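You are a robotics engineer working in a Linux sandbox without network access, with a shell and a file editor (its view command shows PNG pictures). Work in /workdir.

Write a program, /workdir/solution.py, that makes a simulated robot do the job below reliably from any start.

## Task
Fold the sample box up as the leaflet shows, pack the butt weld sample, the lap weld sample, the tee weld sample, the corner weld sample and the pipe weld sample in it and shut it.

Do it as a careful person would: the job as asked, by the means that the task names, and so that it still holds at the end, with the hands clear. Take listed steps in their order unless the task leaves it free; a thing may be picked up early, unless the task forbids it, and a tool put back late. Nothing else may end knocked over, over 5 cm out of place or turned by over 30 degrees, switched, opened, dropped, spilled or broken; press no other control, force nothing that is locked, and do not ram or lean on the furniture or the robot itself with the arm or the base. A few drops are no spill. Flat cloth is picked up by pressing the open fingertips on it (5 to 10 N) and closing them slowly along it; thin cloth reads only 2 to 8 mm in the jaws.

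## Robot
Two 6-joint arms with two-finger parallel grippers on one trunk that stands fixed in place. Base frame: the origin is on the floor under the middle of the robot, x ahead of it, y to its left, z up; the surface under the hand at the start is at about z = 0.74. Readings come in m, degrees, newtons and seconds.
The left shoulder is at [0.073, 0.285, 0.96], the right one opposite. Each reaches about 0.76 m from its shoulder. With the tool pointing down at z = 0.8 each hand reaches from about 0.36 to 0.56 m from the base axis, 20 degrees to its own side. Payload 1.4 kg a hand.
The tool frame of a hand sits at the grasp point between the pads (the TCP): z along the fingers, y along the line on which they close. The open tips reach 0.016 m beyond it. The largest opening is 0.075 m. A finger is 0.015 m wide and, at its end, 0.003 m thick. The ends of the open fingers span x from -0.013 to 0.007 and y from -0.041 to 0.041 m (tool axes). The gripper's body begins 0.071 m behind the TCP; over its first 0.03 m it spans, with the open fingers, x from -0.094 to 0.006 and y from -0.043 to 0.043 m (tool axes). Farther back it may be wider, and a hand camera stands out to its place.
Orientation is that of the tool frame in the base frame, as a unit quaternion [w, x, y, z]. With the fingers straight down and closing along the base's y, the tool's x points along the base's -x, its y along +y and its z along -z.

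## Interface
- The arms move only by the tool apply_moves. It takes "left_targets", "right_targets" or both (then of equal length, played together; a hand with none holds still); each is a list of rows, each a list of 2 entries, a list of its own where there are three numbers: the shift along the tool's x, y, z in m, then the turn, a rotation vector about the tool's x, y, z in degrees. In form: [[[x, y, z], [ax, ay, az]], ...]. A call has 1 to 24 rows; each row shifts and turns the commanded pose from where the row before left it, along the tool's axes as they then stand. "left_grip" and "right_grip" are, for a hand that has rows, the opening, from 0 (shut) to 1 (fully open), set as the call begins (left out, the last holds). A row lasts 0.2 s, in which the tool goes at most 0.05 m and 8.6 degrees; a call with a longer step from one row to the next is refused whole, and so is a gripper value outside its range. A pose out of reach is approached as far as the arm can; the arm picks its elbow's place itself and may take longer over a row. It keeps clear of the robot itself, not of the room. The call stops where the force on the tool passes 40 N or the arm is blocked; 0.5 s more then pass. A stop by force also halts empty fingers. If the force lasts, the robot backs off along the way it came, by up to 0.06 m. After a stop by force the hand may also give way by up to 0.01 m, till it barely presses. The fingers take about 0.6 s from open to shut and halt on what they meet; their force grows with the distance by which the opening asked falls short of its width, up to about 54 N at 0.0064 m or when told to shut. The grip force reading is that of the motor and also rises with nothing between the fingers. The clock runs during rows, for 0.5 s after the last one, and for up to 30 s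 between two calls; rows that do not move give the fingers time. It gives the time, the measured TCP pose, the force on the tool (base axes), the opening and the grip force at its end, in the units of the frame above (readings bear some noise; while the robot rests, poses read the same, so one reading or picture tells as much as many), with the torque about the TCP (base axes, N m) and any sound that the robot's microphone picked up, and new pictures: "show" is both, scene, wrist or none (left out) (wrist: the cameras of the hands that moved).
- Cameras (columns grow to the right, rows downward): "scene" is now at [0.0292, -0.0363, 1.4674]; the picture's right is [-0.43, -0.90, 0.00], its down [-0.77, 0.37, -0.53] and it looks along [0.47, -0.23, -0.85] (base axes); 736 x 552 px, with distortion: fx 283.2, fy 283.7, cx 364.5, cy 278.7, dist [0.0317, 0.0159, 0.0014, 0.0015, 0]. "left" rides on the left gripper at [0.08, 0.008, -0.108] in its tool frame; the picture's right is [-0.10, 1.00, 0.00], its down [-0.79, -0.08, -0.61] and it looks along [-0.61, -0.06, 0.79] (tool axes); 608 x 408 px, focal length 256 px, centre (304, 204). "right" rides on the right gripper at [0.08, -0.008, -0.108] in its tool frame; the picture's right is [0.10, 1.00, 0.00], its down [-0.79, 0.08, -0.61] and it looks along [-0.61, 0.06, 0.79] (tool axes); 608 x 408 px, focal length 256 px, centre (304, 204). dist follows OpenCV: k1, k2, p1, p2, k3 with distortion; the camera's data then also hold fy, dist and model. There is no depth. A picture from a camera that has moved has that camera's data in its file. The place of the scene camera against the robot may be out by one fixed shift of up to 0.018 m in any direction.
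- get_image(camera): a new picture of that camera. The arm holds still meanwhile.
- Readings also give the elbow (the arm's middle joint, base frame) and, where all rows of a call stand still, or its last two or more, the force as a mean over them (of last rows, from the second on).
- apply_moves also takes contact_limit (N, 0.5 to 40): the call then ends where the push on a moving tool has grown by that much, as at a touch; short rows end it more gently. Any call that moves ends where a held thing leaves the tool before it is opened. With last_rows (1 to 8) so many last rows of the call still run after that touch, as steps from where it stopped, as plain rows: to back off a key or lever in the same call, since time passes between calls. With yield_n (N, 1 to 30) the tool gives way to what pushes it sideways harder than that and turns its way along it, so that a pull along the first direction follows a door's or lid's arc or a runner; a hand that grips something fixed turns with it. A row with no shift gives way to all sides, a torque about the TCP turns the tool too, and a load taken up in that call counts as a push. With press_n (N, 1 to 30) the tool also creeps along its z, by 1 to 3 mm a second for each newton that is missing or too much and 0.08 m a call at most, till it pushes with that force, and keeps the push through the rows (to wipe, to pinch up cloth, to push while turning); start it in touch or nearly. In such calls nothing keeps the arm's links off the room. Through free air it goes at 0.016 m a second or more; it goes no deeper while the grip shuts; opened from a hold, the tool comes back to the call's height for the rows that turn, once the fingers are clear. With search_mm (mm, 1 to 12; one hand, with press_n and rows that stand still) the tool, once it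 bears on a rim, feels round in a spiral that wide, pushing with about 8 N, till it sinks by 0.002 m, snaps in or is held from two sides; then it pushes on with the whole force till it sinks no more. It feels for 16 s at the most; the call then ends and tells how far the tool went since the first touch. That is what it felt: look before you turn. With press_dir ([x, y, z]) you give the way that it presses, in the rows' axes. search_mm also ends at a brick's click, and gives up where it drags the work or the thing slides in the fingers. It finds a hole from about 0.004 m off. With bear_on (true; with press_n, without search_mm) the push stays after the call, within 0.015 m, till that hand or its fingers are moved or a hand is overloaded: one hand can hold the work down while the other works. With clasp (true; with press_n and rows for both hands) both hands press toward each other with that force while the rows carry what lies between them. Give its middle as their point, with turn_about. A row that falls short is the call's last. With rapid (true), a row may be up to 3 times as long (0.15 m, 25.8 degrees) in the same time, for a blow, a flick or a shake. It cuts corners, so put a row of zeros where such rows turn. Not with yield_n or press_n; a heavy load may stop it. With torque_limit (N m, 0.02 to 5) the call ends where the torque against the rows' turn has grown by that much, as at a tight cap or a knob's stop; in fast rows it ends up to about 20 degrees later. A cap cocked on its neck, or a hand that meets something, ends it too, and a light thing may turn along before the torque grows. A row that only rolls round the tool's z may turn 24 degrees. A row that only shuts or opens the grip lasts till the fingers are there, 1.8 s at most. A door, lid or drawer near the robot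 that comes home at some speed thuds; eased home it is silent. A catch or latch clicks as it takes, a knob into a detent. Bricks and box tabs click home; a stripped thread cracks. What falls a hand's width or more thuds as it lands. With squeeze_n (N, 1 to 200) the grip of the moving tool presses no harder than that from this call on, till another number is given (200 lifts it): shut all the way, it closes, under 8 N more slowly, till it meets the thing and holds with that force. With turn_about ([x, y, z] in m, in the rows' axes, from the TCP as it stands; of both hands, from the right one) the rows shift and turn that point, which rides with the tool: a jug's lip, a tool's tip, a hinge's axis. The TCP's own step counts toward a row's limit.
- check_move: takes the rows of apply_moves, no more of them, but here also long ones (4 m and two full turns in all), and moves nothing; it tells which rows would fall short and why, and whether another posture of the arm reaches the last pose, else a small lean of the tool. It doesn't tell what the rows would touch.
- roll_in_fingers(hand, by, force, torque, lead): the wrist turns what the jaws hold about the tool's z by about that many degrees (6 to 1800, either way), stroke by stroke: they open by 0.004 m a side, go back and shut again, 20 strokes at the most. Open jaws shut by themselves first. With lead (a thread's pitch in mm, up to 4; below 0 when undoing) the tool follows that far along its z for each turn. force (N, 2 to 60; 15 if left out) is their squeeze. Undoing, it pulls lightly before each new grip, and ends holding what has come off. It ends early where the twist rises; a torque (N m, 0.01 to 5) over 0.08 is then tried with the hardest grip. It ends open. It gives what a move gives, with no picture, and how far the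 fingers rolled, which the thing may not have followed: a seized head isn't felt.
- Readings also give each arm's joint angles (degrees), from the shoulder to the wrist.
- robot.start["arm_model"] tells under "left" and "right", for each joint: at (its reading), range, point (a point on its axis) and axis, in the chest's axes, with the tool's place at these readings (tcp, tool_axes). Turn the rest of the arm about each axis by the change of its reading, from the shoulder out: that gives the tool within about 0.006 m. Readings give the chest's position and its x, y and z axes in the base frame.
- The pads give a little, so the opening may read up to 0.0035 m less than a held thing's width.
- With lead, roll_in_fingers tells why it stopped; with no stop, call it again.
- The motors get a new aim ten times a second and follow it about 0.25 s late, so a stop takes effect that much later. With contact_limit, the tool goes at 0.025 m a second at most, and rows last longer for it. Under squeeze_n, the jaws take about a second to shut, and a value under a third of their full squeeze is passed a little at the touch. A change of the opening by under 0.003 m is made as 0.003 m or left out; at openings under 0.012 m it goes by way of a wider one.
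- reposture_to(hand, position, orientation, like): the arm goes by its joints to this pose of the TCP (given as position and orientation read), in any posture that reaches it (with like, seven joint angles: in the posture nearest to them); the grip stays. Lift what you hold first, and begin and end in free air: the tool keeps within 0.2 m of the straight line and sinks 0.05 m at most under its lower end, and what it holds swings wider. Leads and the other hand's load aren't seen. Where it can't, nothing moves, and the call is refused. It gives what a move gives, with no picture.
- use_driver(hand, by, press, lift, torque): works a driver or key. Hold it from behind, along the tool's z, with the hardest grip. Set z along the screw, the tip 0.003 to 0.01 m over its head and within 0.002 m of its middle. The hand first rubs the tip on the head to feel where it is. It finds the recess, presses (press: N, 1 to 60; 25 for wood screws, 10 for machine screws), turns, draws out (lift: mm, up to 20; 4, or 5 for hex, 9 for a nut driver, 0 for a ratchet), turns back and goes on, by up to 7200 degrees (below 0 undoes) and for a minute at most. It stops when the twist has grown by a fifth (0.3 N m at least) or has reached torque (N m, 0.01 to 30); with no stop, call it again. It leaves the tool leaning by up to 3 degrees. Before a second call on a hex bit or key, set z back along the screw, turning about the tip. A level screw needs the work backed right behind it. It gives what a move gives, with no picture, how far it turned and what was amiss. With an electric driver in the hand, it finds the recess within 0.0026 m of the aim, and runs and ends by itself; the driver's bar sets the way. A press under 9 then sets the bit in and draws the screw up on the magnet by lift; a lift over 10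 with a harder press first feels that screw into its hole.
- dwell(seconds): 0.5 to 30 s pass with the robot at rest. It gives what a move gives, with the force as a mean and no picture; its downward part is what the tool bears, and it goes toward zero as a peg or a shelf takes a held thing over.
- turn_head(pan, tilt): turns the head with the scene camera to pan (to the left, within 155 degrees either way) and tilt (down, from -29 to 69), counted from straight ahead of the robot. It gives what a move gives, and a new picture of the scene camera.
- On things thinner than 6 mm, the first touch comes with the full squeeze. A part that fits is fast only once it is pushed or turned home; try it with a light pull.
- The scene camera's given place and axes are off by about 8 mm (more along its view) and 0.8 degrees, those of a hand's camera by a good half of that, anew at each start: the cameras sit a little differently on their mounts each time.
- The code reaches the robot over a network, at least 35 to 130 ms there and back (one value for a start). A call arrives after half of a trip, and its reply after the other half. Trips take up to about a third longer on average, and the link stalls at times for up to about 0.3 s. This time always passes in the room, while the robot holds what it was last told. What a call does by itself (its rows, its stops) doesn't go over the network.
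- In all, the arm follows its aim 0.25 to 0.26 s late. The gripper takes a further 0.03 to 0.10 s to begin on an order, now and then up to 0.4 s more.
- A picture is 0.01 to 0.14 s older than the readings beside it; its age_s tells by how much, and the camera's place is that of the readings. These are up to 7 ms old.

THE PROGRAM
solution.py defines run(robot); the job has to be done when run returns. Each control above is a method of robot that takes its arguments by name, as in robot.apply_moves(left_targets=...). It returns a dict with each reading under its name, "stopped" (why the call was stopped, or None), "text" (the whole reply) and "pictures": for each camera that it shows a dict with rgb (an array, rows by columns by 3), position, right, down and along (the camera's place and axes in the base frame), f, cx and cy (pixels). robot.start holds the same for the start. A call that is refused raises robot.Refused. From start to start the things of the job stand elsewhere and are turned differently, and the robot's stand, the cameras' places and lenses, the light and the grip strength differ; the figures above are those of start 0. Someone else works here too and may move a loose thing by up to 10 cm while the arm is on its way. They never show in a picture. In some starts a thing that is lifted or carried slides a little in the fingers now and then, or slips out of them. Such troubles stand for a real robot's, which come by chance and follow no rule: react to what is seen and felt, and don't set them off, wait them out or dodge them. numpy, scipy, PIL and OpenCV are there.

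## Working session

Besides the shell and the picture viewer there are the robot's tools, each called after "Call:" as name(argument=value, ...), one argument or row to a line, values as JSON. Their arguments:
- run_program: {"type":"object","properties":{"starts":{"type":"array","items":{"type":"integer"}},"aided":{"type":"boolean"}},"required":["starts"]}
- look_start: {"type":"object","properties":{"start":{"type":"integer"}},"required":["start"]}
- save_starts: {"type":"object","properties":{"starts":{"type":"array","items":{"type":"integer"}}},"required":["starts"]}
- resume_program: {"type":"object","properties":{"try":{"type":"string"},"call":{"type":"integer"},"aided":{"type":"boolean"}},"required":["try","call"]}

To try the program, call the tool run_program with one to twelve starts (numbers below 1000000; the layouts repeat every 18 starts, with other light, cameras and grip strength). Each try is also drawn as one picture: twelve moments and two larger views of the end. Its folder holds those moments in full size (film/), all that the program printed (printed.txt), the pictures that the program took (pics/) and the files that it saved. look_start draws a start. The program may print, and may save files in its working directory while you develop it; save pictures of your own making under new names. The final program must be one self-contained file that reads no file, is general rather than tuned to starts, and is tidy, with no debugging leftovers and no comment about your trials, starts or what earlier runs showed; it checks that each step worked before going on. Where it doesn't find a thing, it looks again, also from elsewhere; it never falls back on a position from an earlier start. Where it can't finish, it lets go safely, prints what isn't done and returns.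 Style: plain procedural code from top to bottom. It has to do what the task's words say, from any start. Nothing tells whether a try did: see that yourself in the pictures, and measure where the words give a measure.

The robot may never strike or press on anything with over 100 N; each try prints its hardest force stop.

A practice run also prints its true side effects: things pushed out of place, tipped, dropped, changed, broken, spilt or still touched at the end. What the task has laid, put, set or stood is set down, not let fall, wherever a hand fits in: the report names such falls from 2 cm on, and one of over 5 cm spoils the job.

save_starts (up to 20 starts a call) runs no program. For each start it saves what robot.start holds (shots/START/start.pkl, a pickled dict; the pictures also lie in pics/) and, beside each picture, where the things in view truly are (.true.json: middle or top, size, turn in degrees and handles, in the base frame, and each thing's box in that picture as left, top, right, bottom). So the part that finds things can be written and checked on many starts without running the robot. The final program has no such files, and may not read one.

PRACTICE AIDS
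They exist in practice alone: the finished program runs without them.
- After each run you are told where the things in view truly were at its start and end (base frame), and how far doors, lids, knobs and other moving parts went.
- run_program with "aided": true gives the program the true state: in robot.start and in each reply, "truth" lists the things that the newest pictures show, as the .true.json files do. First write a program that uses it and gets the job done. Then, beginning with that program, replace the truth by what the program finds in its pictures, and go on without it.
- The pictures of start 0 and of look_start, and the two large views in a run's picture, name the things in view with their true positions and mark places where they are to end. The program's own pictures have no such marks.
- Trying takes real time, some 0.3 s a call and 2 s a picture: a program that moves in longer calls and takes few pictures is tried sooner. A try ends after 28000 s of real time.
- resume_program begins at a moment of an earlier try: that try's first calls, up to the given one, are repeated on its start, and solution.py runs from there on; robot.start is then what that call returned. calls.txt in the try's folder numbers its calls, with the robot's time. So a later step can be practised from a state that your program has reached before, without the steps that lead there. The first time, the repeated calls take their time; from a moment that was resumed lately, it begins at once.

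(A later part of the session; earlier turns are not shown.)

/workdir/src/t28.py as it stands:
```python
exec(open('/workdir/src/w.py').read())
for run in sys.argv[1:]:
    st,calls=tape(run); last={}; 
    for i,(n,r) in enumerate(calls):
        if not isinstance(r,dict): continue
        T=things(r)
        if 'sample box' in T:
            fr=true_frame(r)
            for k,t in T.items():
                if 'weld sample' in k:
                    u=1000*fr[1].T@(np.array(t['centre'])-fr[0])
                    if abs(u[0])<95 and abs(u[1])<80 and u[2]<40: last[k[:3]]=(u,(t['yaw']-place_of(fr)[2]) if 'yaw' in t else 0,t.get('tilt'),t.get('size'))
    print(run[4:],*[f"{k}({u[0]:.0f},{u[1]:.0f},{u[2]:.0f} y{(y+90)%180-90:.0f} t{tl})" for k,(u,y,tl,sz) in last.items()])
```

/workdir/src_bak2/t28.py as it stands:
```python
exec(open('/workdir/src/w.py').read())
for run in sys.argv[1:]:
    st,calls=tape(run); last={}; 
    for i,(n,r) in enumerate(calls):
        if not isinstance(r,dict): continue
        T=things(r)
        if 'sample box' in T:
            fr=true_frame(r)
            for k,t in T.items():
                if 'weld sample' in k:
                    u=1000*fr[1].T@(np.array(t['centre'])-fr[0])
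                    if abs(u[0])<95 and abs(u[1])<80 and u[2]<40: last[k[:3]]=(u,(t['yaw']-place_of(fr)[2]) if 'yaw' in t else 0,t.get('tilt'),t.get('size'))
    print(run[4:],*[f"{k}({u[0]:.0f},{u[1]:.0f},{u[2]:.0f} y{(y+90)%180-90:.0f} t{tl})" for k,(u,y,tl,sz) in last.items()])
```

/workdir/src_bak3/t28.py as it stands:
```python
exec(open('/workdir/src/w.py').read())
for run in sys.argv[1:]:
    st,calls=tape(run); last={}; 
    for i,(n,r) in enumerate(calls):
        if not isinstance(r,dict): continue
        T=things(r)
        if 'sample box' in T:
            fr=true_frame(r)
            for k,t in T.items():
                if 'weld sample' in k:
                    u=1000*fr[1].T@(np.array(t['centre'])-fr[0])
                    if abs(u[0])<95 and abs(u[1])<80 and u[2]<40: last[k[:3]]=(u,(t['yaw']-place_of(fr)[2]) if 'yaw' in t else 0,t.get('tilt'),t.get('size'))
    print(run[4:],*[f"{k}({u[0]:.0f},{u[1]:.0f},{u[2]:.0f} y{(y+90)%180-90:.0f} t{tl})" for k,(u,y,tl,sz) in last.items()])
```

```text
truly, at the start (base frame, m): sample box middle [0.278, 0.084, 0.741], turned 165.0 degrees; butt weld sample middle [0.446, -0.243, 0.748], turned -166.0 degrees; sample box inside top [0.277, 0.083, 0.743], turned 165.0 degrees; lap weld sample middle [0.616, -0.313, 0.748], turned 130.0 degrees; tee weld sample middle [0.288, -0.426, 0.752], turned 11.0 degrees; corner weld sample middle [0.341, -0.352, 0.752], turned 139.0 degrees; pipe weld sample middle [0.6, -0.49, 0.757], turned -57.0 degrees; sample box back wall middle [0.252, -0.013, 0.741], turned to -0.0 degrees (shut 90.0, open 0.0); sample box lid middle [0.228, -0.105, 0.741], turned to -0.0 degrees (shut 90.0, open 0.0); sample box left back ear middle [0.366, -0.042, 0.741], turned to 0.0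 degrees (shut 90.0, open 0.0); sample box left lid wing middle [0.331, -0.136, 0.741], turned to 0.0 degrees (shut 90.0, open 0.0); sample box left side middle [0.392, 0.054, 0.741], turned to -0.0 degrees (shut 90.0, open 0.0); sample box lid flap middle [0.205, -0.193, 0.741], turned to 0.0 degrees (shut 90.0, open 0.0); sample box right side middle [0.163, 0.114, 0.741], turned to -0.0 degrees (shut 90.0, open 0.0); sample box front wall middle [0.303, 0.182, 0.741], turned to -0.0 degrees (shut 90.0, open 0.0); sample box left front ear middle [0.417, 0.151, 0.741], turned to -0.0 degrees (shut 90.0, open 0.0)
truly, at the end (base frame, m): sample box middle [0.345, 0.125, 0.741], turned 178.0 degrees; sample box inside top [0.345, 0.123, 0.743], turned 178.0 degrees; lap weld sample middle [0.298, 0.145, 0.751], turned 177.0 degrees; sample box wall top middle [0.348, 0.196, 0.795], turned to 80.2 degrees (shut 90.0, open 0.0); sample box front wall middle [0.348, 0.199, 0.768], turned to 89.6 degrees (shut 90.0, open 0.0); stop pin middle [0.45, 0.434, 0.774], turned -90.0 degrees; sample box inner wall middle [0.347, 0.192, 0.77], turned to 99.0 degrees (shut 90.0, open 0.0); sample box lid flap middle [0.347, 0.188, 0.766], turned to 84.8 degrees (shut 90.0, open 0.0); stop pin middle [0.45, 0.49, 0.774], turned -90.0 degrees; sample box right side middle [0.254, 0.128, 0.768], turned to 89.8 degrees (shut 90.0, open 0.0); sample box lid middle [0.345, 0.118, 0.791], turned to 95.0 degrees (shut 90.0, open 0.0); sample box right lid wing middle [0.258, 0.123, 0.771], turned to 88.1 degrees (shut 90.0, open 0.0); clamp nut middle [0.52, 0.432, 0.762], turned -90.0 degrees; heel pin middle [0.51, 0.49, 0.765], turned -90.0 degrees; sample box left lid wing middle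 [0.433, 0.118, 0.771], turned to 88.1 degrees (shut 90.0, open 0.0); sample box left side middle [0.437, 0.122, 0.768], turned to 89.8 degrees (shut 90.0, open 0.0)
truly, parts that move: sample box back wall turns from 90 (shut) to 0 (open) degrees: -0 at the start, -1.5 to 90.5 on the way, 87.7 at the end; sample box lid turns from 90 (shut) to 0 (open) degrees: -0 at the start, -1.2 to 95 on the way, 95 at the end; sample box left back ear turns from 90 (shut) to 0 (open) degrees: 0 at the start, -21.7 to 149.2 on the way, 89.5 at the end; sample box left lid wing turns from 90 (shut) to 0 (open) degrees: 0 at the start, 0 to 149.1 on the way, 88.1 at the end; sample box left side turns from 90 (shut) to 0 (open) degrees: -0 at the start, -0 to 145.7 on the way, 89.8 at the end; sample box lid flap turns from 90 (shut) to 0 (open) degrees: 0 at the start, -23.1 to 104.8 on the way, 84.8 at the end; sample box right side turns from 90 (shut) to 0 (open) degrees: -0 at the start, -0 to 141.1 on the way, 89.8 at the end; sample box front wall turns from 90 (shut) to 0 (open) degrees: -0 at the start, -0.1 to 90.5 on the way, 89.6 at the end
The box is folded, packed and shut.

start 60: the program ran to its end; ended at 915 s after 369 calls; force stops 1, the hardest at 40 N; side effects: none; picture: runs/068_start60/film.png
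truly, at the start (base frame, m): sample box middle [0.333, 0.149, 0.741], turned 160.0 degrees; butt weld sample middle [0.408, -0.192, 0.754], turned 49.0 degrees; sample box inside top [0.332, 0.148, 0.743], turned 160.0 degrees; lap weld sample middle [0.408, -0.362, 0.758], turned -121.0 degrees; tee weld sample middle [0.516, -0.228, 0.762], turned 60.0 degrees; corner weld sample middle [0.63, -0.178, 0.752], turned 131.0 degrees; pipe weld sample middle [0.658, -0.327, 0.752], turned -47.0 degrees; sample box back wall middle [0.298, 0.055, 0.741], turned to -0.0 degrees (shut 90.0, open 0.0); sample box right back ear middle [0.188, 0.097, 0.741], turned to 0.0 degrees (shut 90.0, open 0.0); sample box lid middle [0.265, -0.034, 0.741], turned to 0.0 degrees (shut 90.0, open 0.0); sample box right lid wing middle [0.163, 0.0, 0.741], turned to 0.0 degrees (shut 90.0, open 0.0); sample box right side middle [0.222, 0.191, 0.741], turned to -0.0 degrees (shut 90.0, open 0.0); sample box left back ear middle [0.409, 0.014, 0.741], turned to 0.0 degrees (shut 90.0, open 0.0); sample box left lid wing middle [0.364, -0.075, 0.741], turned to 0.0 degrees (shut 90.0, open 0.0); sample box lid flap middle [0.233, -0.12, 0.741], turned to 0.0 degrees (shut 90.0, open 0.0); sample box left side middle [0.444, 0.108, 0.741], turned to -0.0 degrees (shut 90.0, open 0.0)
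truly, at the end (base frame, m): sample box middle [0.339, 0.128, 0.741], turned 179.0 degrees; sample box inside top [0.339, 0.126, 0.743], turned 179.0 degrees; tee weld sample middle [0.29, 0.149, 0.755], turned 89.0 degrees; corner weld sample middle [0.341, 0.116, 0.755], turned -91.0 degrees; pipe weld sample middle [0.39, 0.09, 0.755], turned 43.0 degrees; sample box wall top middle [0.34, 0.199, 0.795], turned to 84.8 degrees (shut 90.0, open 0.0); sample box front wall middle [0.34, 0.202, 0.768], turned to 89.5 degrees (shut 90.0, open 0.0); sample box inner wall middle [0.34, 0.196, 0.769], turned to 95.6 degrees (shut 90.0, open 0.0); sample box lid flap middle [0.34, 0.191, 0.766], turned to 83.4 degrees (shut 90.0, open 0.0); sample box right side middle [0.248, 0.129, 0.768], turned to 90.0 degrees (shut 90.0, open 0.0); sample box lid middle [0.339, 0.121, 0.791], turned to 95.0 degrees (shut 90.0, open 0.0); sample box right lid wing middle [0.251, 0.124, 0.771], turned to 88.1 degrees (shut 90.0, open 0.0); locking pin middle [0.488, 0.225, 0.769], turned 0.0 degrees; sample box left lid wing middle [0.427, 0.122, 0.771], turned to 88.1 degrees (shut 90.0, open 0.0); sample box left side middle [0.431, 0.127, 0.768], turned to 89.8 degrees (shut 90.0, open 0.0); clamp nut middle [0.52, 0.532, 0.762], turned -90.0 degrees
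truly, parts that move: sample box back wall turns from 90 (shut) to 0 (open) degrees: -0 at the start, -1.5 to 90.5 on the way, 87.8 at the end; sample box right back ear turns from 90 (shut) to 0 (open) degrees: 0 at the start, -12.4 to 150 on the way, 89.5 at the end; sample box lid turns from 90 (shut) to 0 (open) degrees: 0 at the start, -1.5 to 95.1 on the way, 95 at the end; sample box right lid wing turns from 90 (shut) to 0 (open) degrees: 0 at the start, 0 to 148.7 on the way, 88.1 at the end; sample box right side turns from 90 (shut) to 0 (open) degrees: -0 at the start, -0 to 140.6 on the way, 90 at the end; sample box left back ear turns from 90 (shut) to 0 (open) degrees: 0 at the start, -23.9 to 150 on the way, 89.5 at the end; sample box left lid wing turns from 90 (shut) to 0 (open) degrees: 0 at the start, 0 to 149.7 on the way, 88.1 at the end; sample box lid flap turns from 90 (shut) to 0 (open) degrees: 0 at the start, -22.3 to 104.4 on the way, 83.4 at the end
The box is folded, packed and shut.

start 61: the program ran to its end; ended at 999 s after 394 calls; force stops 0; side effects: none; picture: runs/068_start61/film.png
truly, at the start (base frame, m): sample box middle [0.303, 0.183, 0.741], turned -168.0 degrees; butt weld sample middle [0.345, -0.37, 0.748], turned -83.0 degrees; sample box inside top [0.303, 0.182, 0.743], turned -168.0 degrees; lap weld sample middle [0.507, -0.355, 0.758], turned 0.0 degrees; tee weld sample middle [0.548, -0.153, 0.752], turned -82.0 degrees; corner weld sample middle [0.468, -0.18, 0.752], turned -24.0 degrees; pipe weld sample middle [0.685, -0.207, 0.752], turned -168.0 degrees; sample box back wall middle [0.324, 0.085, 0.741], turned to -0.0 degrees (shut 90.0, open 0.0); sample box right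 back ear middle [0.208, 0.061, 0.741], turned to 0.0 degrees (shut 90.0, open 0.0); sample box right lid wing middle [0.239, -0.034, 0.741], turned to 0.0 degrees (shut 90.0, open 0.0); sample box lid middle [0.343, -0.009, 0.741], turned to 0.0 degrees (shut 90.0, open 0.0); sample box lid flap middle [0.362, -0.098, 0.741], turned to 0.0 degrees (shut 90.0, open 0.0); sample box right side middle [0.187, 0.159, 0.741], turned to 0.0 degrees (shut 90.0, open 0.0); sample box left lid wing middle [0.449, 0.01, 0.741], turned to 0.0 degrees (shut 90.0, open 0.0); sample box left back ear middle [0.439, 0.11, 0.741], turned to 0.0 degrees (shut 90.0, open 0.0); sample box left side middle [0.418, 0.208, 0.741], turned to -0.0 degrees (shut 90.0, open 0.0)
truly, at the end (base frame, m): sample box middle [0.347, 0.13, 0.741], turned 175.0 degrees; sample box inside top [0.346, 0.128, 0.743], turned 175.0 degrees; tee weld sample middle [0.39, 0.087, 0.755], turned -93.0 degrees; pipe weld sample middle [0.343, 0.123, 0.755], turned -92.0 degrees; sample box wall top middle [0.352, 0.201, 0.795], turned to 80.3 degrees (shut 90.0, open 0.0); sample box front wall middle [0.353, 0.204, 0.768], turned to 89.5 degrees (shut 90.0, open 0.0); sample box inner wall middle [0.352, 0.197, 0.77], turned to 98.8 degrees (shut 90.0, open 0.0); sample box lid flap middle [0.352, 0.192, 0.766], turned to 84.8 degrees (shut 90.0, open 0.0); sample box right side middle [0.255, 0.138, 0.768], turned to 89.8 degrees (shut 90.0, open 0.0); sample box right lid wing middle [0.259, 0.132, 0.771], turned to 88.1 degrees (shut 90.0, open 0.0); sample box lid middle [0.346, 0.123, 0.791], turned to 95.0 degrees (shut 90.0, open 0.0); locking pin middle [0.488, 0.225, 0.769], turned 0.0 degrees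; sample box left lid wing middle [0.434, 0.118, 0.771], turned to 88.1 degrees (shut 90.0, open 0.0); sample box left side middle [0.438, 0.123, 0.768], turned to 89.8 degrees (shut 90.0, open 0.0); clamp nut middle [0.52, 0.532, 0.762], turned -90.0 degrees; sample box right back ear middle [0.279, 0.064, 0.768], turned to 89.5 degrees (shut 90.0, open 0.0)
truly, parts that move: sample box back wall turns from 90 (shut) to 0 (open) degrees: -0 at the start, -1.5 to 90.5 on the way, 87.8 at the end; sample box right back ear turns from 90 (shut) to 0 (open) degrees: 0 at the start, -9.7 to 149.3 on the way, 89.5 at the end; sample box right lid wing turns from 90 (shut) to 0 (open) degrees: 0 at the start, 0 to 148.9 on the way, 88.1 at the end; sample box lid turns from 90 (shut) to 0 (open) degrees: 0 at the start, -1.2 to 95 on the way, 95 at the end; sample box lid flap turns from 90 (shut) to 0 (open) degrees: 0 at the start, -21.4 to 107 on the way, 84.8 at the end; sample box right side turns from 90 (shut) to 0 (open) degrees: 0 at the start, 0 to 140.8 on the way, 89.8 at the end; sample box left lid wing turns from 90 (shut) to 0 (open) degrees: 0 at the start, 0 to 149.7 on the way, 88.1 at the end; sample box left back ear turns from 90 (shut) to 0 (open) degrees: 0 at the start, -22.6 to 150.3 on the way, 89.5 at the end
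The box is folded, packed and shut.

start 62: the program ran to its end; ended at 1082 s after 434 calls; force stops 1, the hardest at 40 N; side effects: none; picture: runs/068_start62/film.png
truly, at the start (base frame, m): sample box middle [0.301, 0.113, 0.741], turned -152.0 degrees; butt weld sample middle [0.45, -0.379, 0.758], turned -58.0 degrees; sample box inside top [0.301, 0.112, 0.743], turned -152.0 degrees; lap weld sample middle [0.655, -0.414, 0.748], turned -59.0 degrees; tee weld sample middle [0.448, -0.254, 0.752], turned 132.0 degrees; corner weld sample middle [0.642, -0.244, 0.752], turned 157.0 degrees; pipe weld sample middle [0.539, -0.441, 0.762], turned -16.0 degrees; sample box back wall middle [0.348, 0.024, 0.742], turned to 0.4 degrees (shut 90.0, open 0.0); sample box right back ear middle [0.244, -0.031, 0.742], turned to 0.0 degrees (shut 90.0, open 0.0); sample box right side middle [0.197, 0.057, 0.741], turned to 0.0 degrees (shut 90.0, open 0.0); sample box lid middle [0.393, -0.06, 0.743], turned to 0.3 degrees (shut 90.0, open 0.0); sample box right lid wing middle [0.3, -0.113, 0.743], turned to -0.0 degrees (shut 90.0, open 0.0); sample box front wall middle [0.253, 0.202, 0.742], turned to 0.0 degrees (shut 90.0, open 0.0); sample box left back ear middle [0.452, 0.081, 0.741], turned to -0.0 degrees (shut 90.0, open 0.0); sample box left side middle [0.405, 0.169, 0.741], turned to -0.0 degrees (shut 90.0, open 0.0); sample box wall top middle [0.239, 0.228, 0.742], turned to -0.0 degrees (shut 90.0, open 0.0)
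truly, at the end (base frame, m): sample box middle [0.357, 0.124, 0.741], turned 178.0 degrees; sample box inside top [0.357, 0.123, 0.743], turned 178.0 degrees; corner weld sample middle [0.292, 0.145, 0.755], turned -91.0 degrees; sample box wall top middle [0.36, 0.195, 0.795], turned to 80.1 degrees (shut 90.0, open 0.0); sample box right front ear middle [0.298, 0.197, 0.768], turned to 89.6 degrees (shut 90.0, open 0.0); stop pin middle [0.45, 0.434, 0.774], turned -89.0 degrees; sample box front wall middle [0.36, 0.199, 0.768], turned to 89.6 degrees (shut 90.0, open 0.0); sample box inner wall middle [0.36, 0.191, 0.77], turned to 99.0 degrees (shut 90.0, open 0.0); sample box lid flap middle [0.36, 0.187, 0.766], turned to 84.8 degrees (shut 90.0, open 0.0); stop pin middle [0.45, 0.49, 0.774], turned -90.0 degrees; sample box right side middle [0.266, 0.128, 0.768], turned to 89.8 degrees (shut 90.0, open 0.0); sample box right lid wing middle [0.269, 0.123, 0.771], turned to 88.1 degrees (shut 90.0, open 0.0); sample box lid middle [0.357, 0.117, 0.791], turned to 95.0 degrees (shut 90.0, open 0.0); clamp nut middle [0.52, 0.432, 0.762], turned -90.0 degrees; heel pin middle [0.51, 0.49, 0.765], turned -90.0 degrees; sample box left lid wing middle [0.445, 0.116, 0.771], turned to 88.1 degrees (shut 90.0, open 0.0)
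truly, parts that move: sample box back wall turns from 90 (shut) to 0 (open) degrees: 0.4 at the start, -1.6 to 90.5 on the way, 87.8 at the end; sample box right back ear turns from 90 (shut) to 0 (open) degrees: 0 at the start, -10.9 to 149 on the way, 89.5 at the end; sample box right side turns from 90 (shut) to 0 (open) degrees: 0 at the start, 0 to 141.3 on the way, 89.8 at the end; sample box lid turns from 90 (shut) to 0 (open) degrees: 0.3 at the start, -1.2 to 95 on the way, 95 at the end; sample box right lid wing turns from 90 (shut) to 0 (open) degrees: -0 at the start, -0 to 150.1 on the way, 88.1 at the end; sample box front wall turns from 90 (shut) to 0 (open) degrees: 0 at the start, -0.3 to 90.5 on the way, 89.6 at the end; sample box left back ear turns from 90 (shut) to 0 (open) degrees: -0 at the start, -22.3 to 147.8 on the way, 89.5 at the end; sample box left side turns from 90 (shut) to 0 (open) degrees: -0 at the start, -0 to 145.9 on the way, 89.7 at the end
The box is folded, packed and shut.

start 66: the program ran to its end; ended at 956 s after 387 calls; force stops 0; side effects: none; picture: runs/068_start66/film.png
truly, at the start (base frame, m): sample box middle [0.331, 0.124, 0.741], turned 179.0 degrees; butt weld sample middle [0.455, -0.154, 0.748], turned 76.0 degrees; sample box inside top [0.331, 0.122, 0.743], turned 179.0 degrees; lap weld sample middle [0.621, -0.252, 0.748], turned 47.0 degrees; tee weld sample middle [0.526, -0.311, 0.762], turned -101.0 degrees; corner weld sample middle [0.342, -0.204, 0.754], turned -65.0 degrees; pipe weld sample middle [0.495, -0.408, 0.758], turned 102.0 degrees; sample box right back ear middle [0.211, 0.027, 0.741], turned to 0.0 degrees (shut 90.0, open 0.0); sample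 box back wall middle [0.329, 0.023, 0.741], turned to -0.0 degrees (shut 90.0, open 0.0); sample box right side middle [0.213, 0.127, 0.741], turned to -0.0 degrees (shut 90.0, open 0.0); sample box right lid wing middle [0.219, -0.073, 0.742], turned to 0.0 degrees (shut 90.0, open 0.0); sample box lid middle [0.326, -0.073, 0.742], turned to 0.0 degrees (shut 90.0, open 0.0); sample box lid flap middle [0.324, -0.163, 0.742], turned to -0.1 degrees (shut 90.0, open 0.0); sample box left back ear middle [0.447, 0.021, 0.741], turned to 0.0 degrees (shut 90.0, open 0.0); sample box right front ear middle [0.216, 0.227, 0.741], turned to -0.0 degrees (shut 90.0, open 0.0); sample box front wall middle [0.334, 0.224, 0.741], turned to 0.0 degrees (shut 90.0, open 0.0)
truly, at the end (base frame, m): sample box middle [0.33, 0.13, 0.741], turned 177.0 degrees; butt weld sample middle [0.276, 0.151, 0.751], turned 177.0 degrees; sample box inside top [0.33, 0.129, 0.743], turned 177.0 degrees; lap weld sample middle [0.373, 0.09, 0.751], turned 176.0 degrees; sample box wall top middle [0.335, 0.201, 0.795], turned to 80.0 degrees (shut 90.0, open 0.0); sample box front wall middle [0.335, 0.205, 0.768], turned to 89.6 degrees (shut 90.0, open 0.0); sample box inner wall middle [0.334, 0.198, 0.77], turned to 99.1 degrees (shut 90.0, open 0.0); sample box lid flap middle [0.334, 0.193, 0.766], turned to 84.8 degrees (shut 90.0, open 0.0); sample box right side middle [0.239, 0.136, 0.768], turned to 89.8 degrees (shut 90.0, open 0.0); sample box right lid wing middle [0.243, 0.131, 0.771], turned to 88.1 degrees (shut 90.0, open 0.0); sample box lid middle [0.33, 0.123, 0.791], turned to 95.0 degrees (shut 90.0, open 0.0); locking pin middle [0.488, 0.225, 0.769], turned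 0.0 degrees; sample box left lid wing middle [0.418, 0.12, 0.771], turned to 88.1 degrees (shut 90.0, open 0.0); sample box left side middle [0.422, 0.125, 0.768], turned to 89.8 degrees (shut 90.0, open 0.0); sample box right back ear middle [0.264, 0.063, 0.768], turned to 89.5 degrees (shut 90.0, open 0.0); clamp nut middle [0.52, 0.532, 0.762], turned -90.0 degrees
truly, parts that move: sample box right back ear turns from 90 (shut) to 0 (open) degrees: 0 at the start, -13.4 to 149.3 on the way, 89.5 at the end; sample box back wall turns from 90 (shut) to 0 (open) degrees: -0 at the start, -1.5 to 90.5 on the way, 87.8 at the end; sample box right side turns from 90 (shut) to 0 (open) degrees: -0 at the start, -0 to 141.1 on the way, 89.8 at the end; sample box right lid wing turns from 90 (shut) to 0 (open) degrees: 0 at the start, 0 to 149 on the way, 88.1 at the end; sample box lid turns from 90 (shut) to 0 (open) degrees: 0 at the start, -1 to 95 on the way, 95 at the end; sample box lid flap turns from 90 (shut) to 0 (open) degrees: -0.1 at the start, -22.1 to 107.3 on the way, 84.8 at the end; sample box left back ear turns from 90 (shut) to 0 (open) degrees: 0 at the start, -18.5 to 150.3 on the way, 89.5 at the end; sample box right front ear turns from 90 (shut) to 0 (open) degrees: -0 at the start, -13.4 to 144.9 on the way, 89.6 at the end
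The box is folded, packed and shut.

start 67: the program ran to its end; ended at 1014 s after 415 calls; force stops 2, the hardest at 40 N; side effects: none; picture: runs/068_start67/film.png
truly, at the start (base frame, m): sample box middle [0.356, 0.071, 0.742], turned -170.0 degrees; butt weld sample middle [0.47, -0.175, 0.751], turned 29.0 degrees; sample box inside top [0.356, 0.07, 0.743], turned -170.0 degrees; lap weld sample middle [0.323, -0.249, 0.75], turned -47.0 degrees; tee weld sample middle [0.386, -0.347, 0.758], turned 1.0 degrees; corner weld sample middle [0.508, -0.43, 0.762], turned 93.0 degrees; pipe weld sample middle [0.613, -0.311, 0.752], turned 141.0 degrees; sample box right side middle [0.239, 0.051, 0.742], turned to 0.1 degrees (shut 90.0, open 0.0); sample box right back ear middle [0.257, -0.048, 0.742], turned to 0.0 degrees (shut 90.0, open 0.0); sample box back wall middle [0.373, -0.028, 0.742], turned to -0.2 degrees (shut 90.0, open 0.0); sample box right front ear middle [0.222, 0.149, 0.742], turned to 0.5 degrees (shut 90.0, open 0.0); sample box right lid wing middle [0.285, -0.144, 0.742], turned to 0.3 degrees (shut 90.0, open 0.0); sample box front wall middle [0.338, 0.17, 0.742], turned to -0.0 degrees (shut 90.0, open 0.0); sample box lid flap middle [0.405, -0.212, 0.741], turned to -0.0 degrees (shut 90.0, open 0.0); sample box lid middle [0.389, -0.122, 0.741], turned to 0.2 degrees (shut 90.0, open 0.0); sample box wall top middle [0.333, 0.2, 0.742], turned to 0.0 degrees (shut 90.0, open 0.0)
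truly, at the end (base frame, m): sample box middle [0.344, 0.128, 0.741], turned 178.0 degrees; butt weld sample middle [0.289, 0.147, 0.751], turned 178.0 degrees; sample box inside top [0.344, 0.127, 0.743], turned 178.0 degrees; pipe weld sample middle [0.392, 0.153, 0.755], turned -133.0 degrees; sample box wall top middle [0.346, 0.199, 0.795], turned to 80.4 degrees (shut 90.0, open 0.0); sample box front wall middle [0.346, 0.203, 0.768], turned to 89.5 degrees (shut 90.0, open 0.0); sample box inner wall middle [0.346, 0.196, 0.77], turned to 98.8 degrees (shut 90.0, open 0.0); sample box lid flap middle [0.345, 0.191, 0.766], turned to 84.7 degrees (shut 90.0, open 0.0); stop pin middle [0.45, 0.484, 0.774], turned -90.0 degrees; sample box right side middle [0.252, 0.131, 0.768], turned to 89.8 degrees (shut 90.0, open 0.0); sample box lid middle [0.344, 0.121, 0.791], turned to 95.0 degrees (shut 90.0, open 0.0); sample box right lid wing middle [0.256, 0.126, 0.771], turned to 88.1 degrees (shut 90.0, open 0.0); clamp nut middle [0.52, 0.482, 0.762], turned -90.0 degrees; locking pin middle [0.488, 0.175, 0.769], turned 0.0 degrees; sample box left lid wing middle [0.431, 0.121, 0.771], turned to 88.1 degrees (shut 90.0, open 0.0); sample box left side middle [0.435, 0.126, 0.768], turned to 89.8 degrees (shut 90.0, open 0.0)
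truly, parts that move: sample box right side turns from 90 (shut) to 0 (open) degrees: 0.1 at the start, 0.1 to 140.9 on the way, 89.8 at the end; sample box right back ear turns from 90 (shut) to 0 (open) degrees: 0 at the start, -12.9 to 149.6 on the way, 89.5 at the end; sample box back wall turns from 90 (shut) to 0 (open) degrees: -0.2 at the start, -1.5 to 90.5 on the way, 87.8 at the end; sample box right front ear turns from 90 (shut) to 0 (open) degrees: 0.5 at the start, -12.9 to 145.1 on the way, 89.6 at the end; sample box right lid wing turns from 90 (shut) to 0 (open) degrees: 0.3 at the start, 0.3 to 149.3 on the way, 88.1 at the end; sample box front wall turns from 90 (shut) to 0 (open) degrees: -0 at the start, -0 to 90.6 on the way, 89.5 at the end; sample box lid flap turns from 90 (shut) to 0 (open) degrees: -0 at the start, -19.5 to 109 on the way, 84.7 at the end; sample box lid turns from 90 (shut) to 0 (open) degrees: 0.2 at the start, -1.3 to 95 on the way, 95 at the end
The box is folded, packed and shut.

start 68: the program ran to its end; ended at 1269 s after 507 calls; force stops 0; side effects: none; picture: runs/068_start68/film.png
truly, at the start (base frame, m): sample box middle [0.357, 0.145, 0.742], turned -165.0 degrees; butt weld sample middle [0.286, -0.29, 0.748], turned 49.0 degrees; sample box inside top [0.358, 0.143, 0.744], turned -165.0 degrees; lap weld sample middle [0.286, -0.194, 0.748], turned -138.0 degrees; tee weld sample middle [0.674, -0.291, 0.752], turned 92.0 degrees; corner weld sample middle [0.356, -0.192, 0.754], turned -119.0 degrees; pipe weld sample middle [0.534, -0.294, 0.762], turned -123.0 degrees; sample box right back ear middle [0.269, 0.018, 0.742], turned to -0.0 degrees (shut 90.0,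 open 0.0); sample box right side middle [0.243, 0.115, 0.742], turned to 0.1 degrees (shut 90.0, open 0.0); sample box back wall middle [0.383, 0.048, 0.743], turned to -0.0 degrees (shut 90.0, open 0.0); sample box right lid wing middle [0.305, -0.075, 0.742], turned to 0.1 degrees (shut 90.0, open 0.0); sample box lid middle [0.407, -0.045, 0.743], turned to -0.4 degrees (shut 90.0, open 0.0); sample box lid flap middle [0.431, -0.133, 0.742], turned to -0.1 degrees (shut 90.0, open 0.0); sample box right front ear middle [0.217, 0.211, 0.742], turned to 0.1 degrees (shut 90.0, open 0.0); sample box front wall middle [0.331, 0.242, 0.742], turned to 0.0 degrees (shut 90.0, open 0.0); sample box left back ear middle [0.497, 0.079, 0.744], turned to 1.0 degrees (shut 90.0, open 0.0)
truly, at the end (base frame, m): sample box middle [0.336, 0.127, 0.741], turned 176.0 degrees; sample box inside top [0.335, 0.125, 0.743], turned 176.0 degrees; tee weld sample middle [0.288, 0.084, 0.755], turned 176.0 degrees; sample box wall top middle [0.341, 0.197, 0.795], turned to 83.1 degrees (shut 90.0, open 0.0); sample box front wall middle [0.341, 0.201, 0.768], turned to 89.5 degrees (shut 90.0, open 0.0); sample box inner wall middle [0.341, 0.194, 0.769], turned to 96.0 degrees (shut 90.0, open 0.0); sample box lid flap middle [0.34, 0.189, 0.766], turned to 84.8 degrees (shut 90.0, open 0.0); sample box right side middle [0.244, 0.134, 0.768], turned to 89.7 degrees (shut 90.0, open 0.0); sample box right lid wing middle [0.248, 0.129, 0.771], turned to 88.1 degrees (shut 90.0, open 0.0); sample box lid middle [0.335, 0.12, 0.791], turned to 95.0 degrees (shut 90.0, open 0.0); locking pin middle [0.488, 0.225, 0.769], turned 0.0 degrees; sample box left lid wing middle [0.423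, 0.115, 0.771], turned to 88.1 degrees (shut 90.0, open 0.0); sample box left side middle [0.427, 0.12, 0.768], turned to 89.7 degrees (shut 90.0, open 0.0); sample box right back ear middle [0.268, 0.061, 0.768], turned to 89.6 degrees (shut 90.0, open 0.0); clamp nut middle [0.52, 0.532, 0.762], turned -90.0 degrees; sample box back wall middle [0.33, 0.052, 0.768], turned to 87.8 degrees (shut 90.0, open 0.0)
truly, parts that move: sample box right back ear turns from 90 (shut) to 0 (open) degrees: -0 at the start, -10.6 to 149.8 on the way, 89.6 at the end; sample box right side turns from 90 (shut) to 0 (open) degrees: 0.1 at the start, 0.1 to 141.2 on the way, 89.7 at the end; sample box back wall turns from 90 (shut) to 0 (open) degrees: -0 at the start, -1.5 to 90.5 on the way, 87.8 at the end; sample box right lid wing turns from 90 (shut) to 0 (open) degrees: 0.1 at the start, 0.1 to 149.3 on the way, 88.1 at the end; sample box lid turns from 90 (shut) to 0 (open) degrees: -0.4 at the start, -1.1 to 95 on the way, 95 at the end; sample box lid flap turns from 90 (shut) to 0 (open) degrees: -0.1 at the start, -15.2 to 107.2 on the way, 84.8 at the end; sample box right front ear turns from 90 (shut) to 0 (open) degrees: 0.1 at the start, -10.4 to 145.2 on the way, 89.8 at the end; sample box front wall turns from 90 (shut) to 0 (open) degrees: 0 at the start, -0.3 to 90.5 on the way, 89.5 at the end
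The box is folded, packed and shut.

start 70: the program ran to its end; ended at 972 s after 399 calls; force stops 0; side effects: none; picture: runs/068_start70/film.png
truly, at the start (base frame, m): sample box middle [0.29, 0.104, 0.742], turned -178.0 degrees; butt weld sample middle [0.501, -0.141, 0.748], turned 129.0 degrees; sample box inside top [0.29, 0.102, 0.743], turned -178.0 degrees; lap weld sample middle [0.273, -0.221, 0.75], turned 156.0 degrees; tee weld sample middle [0.563, -0.362, 0.762], turned -113.0 degrees; corner weld sample middle [0.386, -0.313, 0.758], turned -40.0 degrees; pipe weld sample middle [0.348, -0.184, 0.755], turned 122.0 degrees; sample box lid flap middle [0.299, -0.183, 0.741], turned to -0.1 degrees (shut 90.0, open 0.0); sample box back wall middle [0.293, 0.003, 0.742], turned to -0.0 degrees (shut 90.0, open 0.0); sample box right back ear middle [0.175, 0.001, 0.742], turned to 0.0 degrees (shut 90.0, open 0.0); sample box lid middle [0.296, -0.092, 0.741], turned to 0.0 degrees (shut 90.0, open 0.0); sample box right side middle [0.172, 0.101, 0.742], turned to 0.0 degrees (shut 90.0, open 0.0); sample box left back ear middle [0.411, 0.007, 0.742], turned to 0.0 degrees (shut 90.0, open 0.0); sample box right lid wing middle [0.189, -0.099, 0.742], turned to 0.0 degrees (shut 90.0, open 0.0); sample box left side middle [0.408, 0.107, 0.742], turned to -0.0 degrees (shut 90.0, open 0.0); sample box left lid wing middle [0.403, -0.092, 0.742], turned to 0.0 degrees (shut 90.0, open 0.0)
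truly, at the end (base frame, m): sample box middle [0.344, 0.127, 0.741], turned 178.0 degrees; butt weld sample middle [0.29, 0.15, 0.751], turned 178.0 degrees; sample box inside top [0.344, 0.125, 0.743], turned 178.0 degrees; sample box wall top middle [0.346, 0.197, 0.795], turned to 83.4 degrees (shut 90.0, open 0.0); sample box front wall middle [0.346, 0.201, 0.768], turned to 89.6 degrees (shut 90.0, open 0.0); sample box inner wall middle [0.346, 0.194, 0.769], turned to 96.9 degrees (shut 90.0, open 0.0); sample box lid flap middle [0.346, 0.19, 0.766], turned to 83.4 degrees (shut 90.0, open 0.0); sample box right side middle [0.252, 0.13, 0.768], turned to 89.8 degrees (shut 90.0, open 0.0); sample box right lid wing middle [0.256, 0.125, 0.771], turned to 88.1 degrees (shut 90.0, open 0.0); sample box lid middle [0.344, 0.119, 0.791], turned to 95.0 degrees (shut 90.0, open 0.0); locking pin middle [0.488, 0.225, 0.769], turned 0.0 degrees; sample box left lid wing middle [0.431, 0.119, 0.771], turned to 88.1 degrees (shut 90.0, open 0.0); sample box left side middle [0.435, 0.123, 0.768], turned to 89.8 degrees (shut 90.0, open 0.0); clamp nut middle [0.52, 0.532, 0.762], turned -90.0 degrees; sample box right back ear middle [0.279, 0.058, 0.768], turned to 89.5 degrees (shut 90.0, open 0.0); sample box back wall middle [0.341, 0.051, 0.768], turned to 87.7 degrees (shut 90.0, open 0.0)
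truly, parts that move: sample box lid flap turns from 90 (shut) to 0 (open) degrees: -0.1 at the start, -21.7 to 104.9 on the way, 83.4 at the end; sample box back wall turns from 90 (shut) to 0 (open) degrees: -0 at the start, -1.4 to 90.5 on the way, 87.7 at the end; sample box right back ear turns from 90 (shut) to 0 (open) degrees: 0 at the start, -9.5 to 149.9 on the way, 89.5 at the end; sample box lid turns from 90 (shut) to 0 (open) degrees: 0 at the start, -1.2 to 95.1 on the way, 95 at the end; sample box right side turns from 90 (shut) to 0 (open) degrees: 0 at the start, 0 to 140.7 on the way, 89.8 at the end; sample box left back ear turns from 90 (shut) to 0 (open) degrees: 0 at the start, -20.1 to 150.4 on the way, 89.5 at the end; sample box right lid wing turns from 90 (shut) to 0 (open) degrees: 0 at the start, 0 to 149.6 on the way, 88.1 at the end; sample box left side turns from 90 (shut) to 0 (open) degrees: -0 at the start, -0 to 145.1 on the way, 89.8 at the end
The box is folded, packed and shut.

start 71: the program ran to its end; ended at 1006 s after 406 calls; force stops 0; side effects: none; picture: runs/068_start71/film.png
truly, at the start (base frame, m): sample box middle [0.338, 0.202, 0.741], turned 167.0 degrees; butt weld sample middle [0.454, -0.405, 0.756], turned 49.0 degrees; sample box inside top [0.338, 0.201, 0.743], turned 167.0 degrees; lap weld sample middle [0.462, -0.203, 0.756], turned -128.0 degrees; tee weld sample middle [0.732, -0.305, 0.752], turned -158.0 degrees; corner weld sample middle [0.332, -0.208, 0.752], turned 18.0 degrees; pipe weld sample middle [0.633, -0.204, 0.752], turned 93.0 degrees; sample box lid middle [0.295, 0.011, 0.741], turned to 0.0 degrees (shut 90.0, open 0.0); sample box back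 wall middle [0.316, 0.104, 0.741], turned to -0.0 degrees (shut 90.0, open 0.0); sample box right lid wing middle [0.19, 0.031, 0.741], turned to 0.0 degrees (shut 90.0, open 0.0); sample box right back ear middle [0.201, 0.13, 0.741], turned to 0.0 degrees (shut 90.0, open 0.0); sample box lid flap middle [0.275, -0.078, 0.741], turned to 0.0 degrees (shut 90.0, open 0.0); sample box left lid wing middle [0.399, -0.016, 0.741], turned to 0.0 degrees (shut 90.0, open 0.0); sample box left back ear middle [0.431, 0.079, 0.741], turned to 0.0 degrees (shut 90.0, open 0.0); sample box right side middle [0.223, 0.228, 0.741], turned to -0.0 degrees (shut 90.0, open 0.0); sample box left side middle [0.453, 0.176, 0.741], turned to -0.0 degrees (shut 90.0, open 0.0)
truly, at the end (base frame, m): sample box middle [0.335, 0.132, 0.741], turned 178.0 degrees; sample box inside top [0.335, 0.13, 0.743], turned 178.0 degrees; lap weld sample middle [0.374, 0.094, 0.751], turned -2.0 degrees; tee weld sample middle [0.282, 0.097, 0.755], turned -93.0 degrees; pipe weld sample middle [0.389, 0.151, 0.755], turned 168.0 degrees; sample box wall top middle [0.338, 0.203, 0.795], turned to 80.2 degrees (shut 90.0, open 0.0); sample box front wall middle [0.338, 0.206, 0.768], turned to 89.6 degrees (shut 90.0, open 0.0); sample box inner wall middle [0.338, 0.199, 0.77], turned to 99.0 degrees (shut 90.0, open 0.0); sample box lid flap middle [0.338, 0.195, 0.766], turned to 87.3 degrees (shut 90.0, open 0.0); sample box lid middle [0.335, 0.127, 0.791], turned to 92.8 degrees (shut 90.0, open 0.0); sample box right side middle [0.244, 0.135, 0.768], turned to 89.6 degrees (shut 90.0, open 0.0); sample box right lid wing middle [0.248, 0.132, 0.771], turned to 88.0 degrees (shut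 90.0, open 0.0); locking pin middle [0.488, 0.225, 0.769], turned 0.0 degrees; sample box left lid wing middle [0.423, 0.125, 0.771], turned to 88.0 degrees (shut 90.0, open 0.0); sample box left side middle [0.427, 0.128, 0.768], turned to 89.6 degrees (shut 90.0, open 0.0); sample box right back ear middle [0.27, 0.063, 0.768], turned to 89.6 degrees (shut 90.0, open 0.0)
truly, parts that move: sample box lid turns from 90 (shut) to 0 (open) degrees: 0 at the start, -1.7 to 92.8 on the way, 92.8 at the end; sample box back wall turns from 90 (shut) to 0 (open) degrees: -0 at the start, -2.7 to 90.5 on the way, 89.9 at the end; sample box right lid wing turns from 90 (shut) to 0 (open) degrees: 0 at the start, 0 to 148 on the way, 88 at the end; sample box right back ear turns from 90 (shut) to 0 (open) degrees: 0 at the start, -10.5 to 149.9 on the way, 89.6 at the end; sample box lid flap turns from 90 (shut) to 0 (open) degrees: 0 at the start, -17.9 to 109.2 on the way, 87.3 at the end; sample box left lid wing turns from 90 (shut) to 0 (open) degrees: 0 at the start, 0 to 149.7 on the way, 88 at the end; sample box left back ear turns from 90 (shut) to 0 (open) degrees: 0 at the start, -17.8 to 150.3 on the way, 89.6 at the end; sample box right side turns from 90 (shut) to 0 (open) degrees: -0 at the start, -0 to 141.2 on the way, 89.6 at the end
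The box is folded, packed and shut.
```

```bash
cd /workdir/src; for r in ../runs/068_start*; do echo "$(basename $r): $(grep -v '^\[\|^  \|^heard' $r/log.txt | cut -c1-110 | tr '\n' '|')"; done; python3 t28.py 068; python3 t44.py 068; grep -h "pinch #" ../runs/068_start*/log.txt | awk '{k=$3; v=$5; if(!(k in mn)||v<mn[k])mn[k]=v; if(!(k in mx)||v>mx[k])mx[k]=v; n[k]++} END{for(k in n) print k,n[k],mn[k],mx[k]}'
```

```text
068_start54: pack a sample: the fingers landed on something|The box is folded, packed and shut.|
068_start55: The box is folded, packed and shut.|
068_start56: fold the flap: the box is not where it was|pack a sample: the fingers are empty|The box is folded, packed and shut.|
068_start58: !! 337 stopped in row 5 (right hand): the held thing left the tool; the commanded pose is now the measured one|pack a sample: stopped in row 5 (right hand): the held thing left the tool; the commanded pose is now the meas|The box is folded, packed and shut.|
068_start60: !! 40 stopped in row 5 (right hand): the force on the tool passed its limit at 40 N (the readings are from aft|The box is folded, packed and shut.|
068_start61: The box is folded, packed and shut.|
068_start62: !! 109 stopped in row 7 (left hand): the force on the tool passed its limit at 40 N (the readings are from aft|fold the far side: the fingers missed the card|The box is folded, packed and shut.|
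068_start66: !! 257 stopped in row 2 (right hand): the held thing left the tool; the commanded pose is now the measured one|The box is folded, packed and shut.|
068_start67: !! 44 stopped in row 4 (right hand): the force on the tool passed its limit at 40 N (the readings are from aft|!! 151 stopped in row 2 (left hand): the force on the tool passed its limit at 40 N (the readings are from aft|The box is folded, packed and shut.|
068_start68: !! 38 None ["right hand out of reach, approached as far as the arm can: row 2 (row 2: the arm would meet the r|set a sample aside: a pose was out of reach|!! 435 None ["right hand out of reach, approached as far as the arm can: row 6 (row 6: the arm would meet the |pack a sample: a pose was out of reach|The box is folded, packed and shut.|
068_start70: The box is folded, packed and shut.|
068_start71: raise the front wall: the box is not where it was|pack a sample: the fingers are empty|The box is folded, packed and shut.|
68_54 |f0 t-2.4>-1.9 F17 w68,39>9 |f9 t-2.4>-1.7 F18 w69,48>29 |n1 t-1.0>-0.4 F8 w49,49>18
68_55 |f0 t-2.5>-2.0 F16 w70,49>9 |f9 t-2.6>-2.2 F15 w70,56>28 |n1 t-1.0>-1.6 F7 w51,18>9 |n9 t-0.7>-0.5 F8 w53,47>28
68_56 |f0 t-2.4>-2.1 F17 w70,50>8 |f8 t-2.3>-1.9 F17 w70,51>30 |n1 t-1.4>-0.8 F9 w51,46>18
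68_58 |f0 t-2.3>-2.1 F16 w69,40>4 |f4 t-2.2>-1.9 F17 w68,40>10 |f10 t-3.2>-2.2 F18 w65,48>24 |n1 t-1.3>-0.5 F8 w52,48>19
68_60 |f0 t-2.3>-2.4 F18 w69,50>8 |f8 t-2.1>-2.1 F17 w68,57>27 |n1 t-1.2>-0.3 F9 w55,27>16
68_61 |f0 t-2.5>-1.5 F17 w64,33>0 |f0 t-2.3>-2.2 F18 w69,52>8 |f8 t-3.3>-2.5 F17 w65,47>16 |n1 t-1.1>-0.0 F12 w50,29>9 |n9 t-1.2>-0.3 F12 w52,47>29
68_62 |f0 t-3.1>-2.3 F16 w70,34>9 |f2 t-4.0>-0.6 F14 w46,9>7 |f7 t-2.9>-2.4 F16 w67,50>28 |f4 t-2.3>-0.7 F14 w53,0>12 |n1 t-1.0>-1.4 F9 w65,9>12
68_66 |f0 t-2.2>-2.2 F18 w68,42>10 |f10 t-2.5>-2.1 F18 w69,48>24 |n1 t-1.0>-0.3 F7 w54,0>11 |n11 t-1.2>-0.3 F8 w51,46>31
68_67 |f0 t-2.3>-2.1 F17 w70,11>5 |f5 t-2.4>-2.3 F18 w71,55>28 |n1 t-1.1>-0.6 F6 w54,48>18
68_68 |f0 t-2.4>-2.0 F16 w69,37>0 |f0 t-2.4>-2.3 F17 w69,52>8 |f8 t-3.3>-2.7 F18 w66,52>25 |n1 t-0.8>-0.4 F3 w53,27>3 |n3 t-0.8>-0.4 F5 w53,13>3 |n3 t-1.3>-1.1 F6 w51,20>4 |n4 t-1.1>-0.9 F5 w52,25>4
68_70 |f0 t-2.5>-2.1 F17 w69,53>15 |n1 t-1.3>-0.8 F7 w56,30>14
68_71 |f0 t-2.2>-1.6 F17 w70,46>9 |f9 t-2.2>-1.6 F18 w70,57>30 |n1 t-1.3>-1.1 F6 w53,34>11 |n11 t-1.3>-1.1 F7 w55,47>29
fold_flap 12 -2 0
pinch_side 16 -4 5
take_hold 14 -5 -0
lever_side 21 -2 3
raise_front_wall 13 4 6
raise_back_wall 13 -3 -0
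fold_ear 48 -8 1
fold_wing 24 -3 1
roll_front_wall 12 -1 1Traceback (most recent call last):
  File "/workdir/src/t28.py", line 3, in <module>
    st,calls=tape(run); last={};
             ~~~~^^^^^
  File "/workdir/dev/tp.py", line 4, in tape
    return pickle.load(open(f'/workdir/runs/{run}/tape.pkl','rb'))
                       ~~~~^^^^^^^^^^^^^^^^^^^^^^^^^^^^^^^^^^^^^^
FileNotFoundError: [Errno 2] No such file or directory: '/workdir/runs/068/tape.pkl'
```

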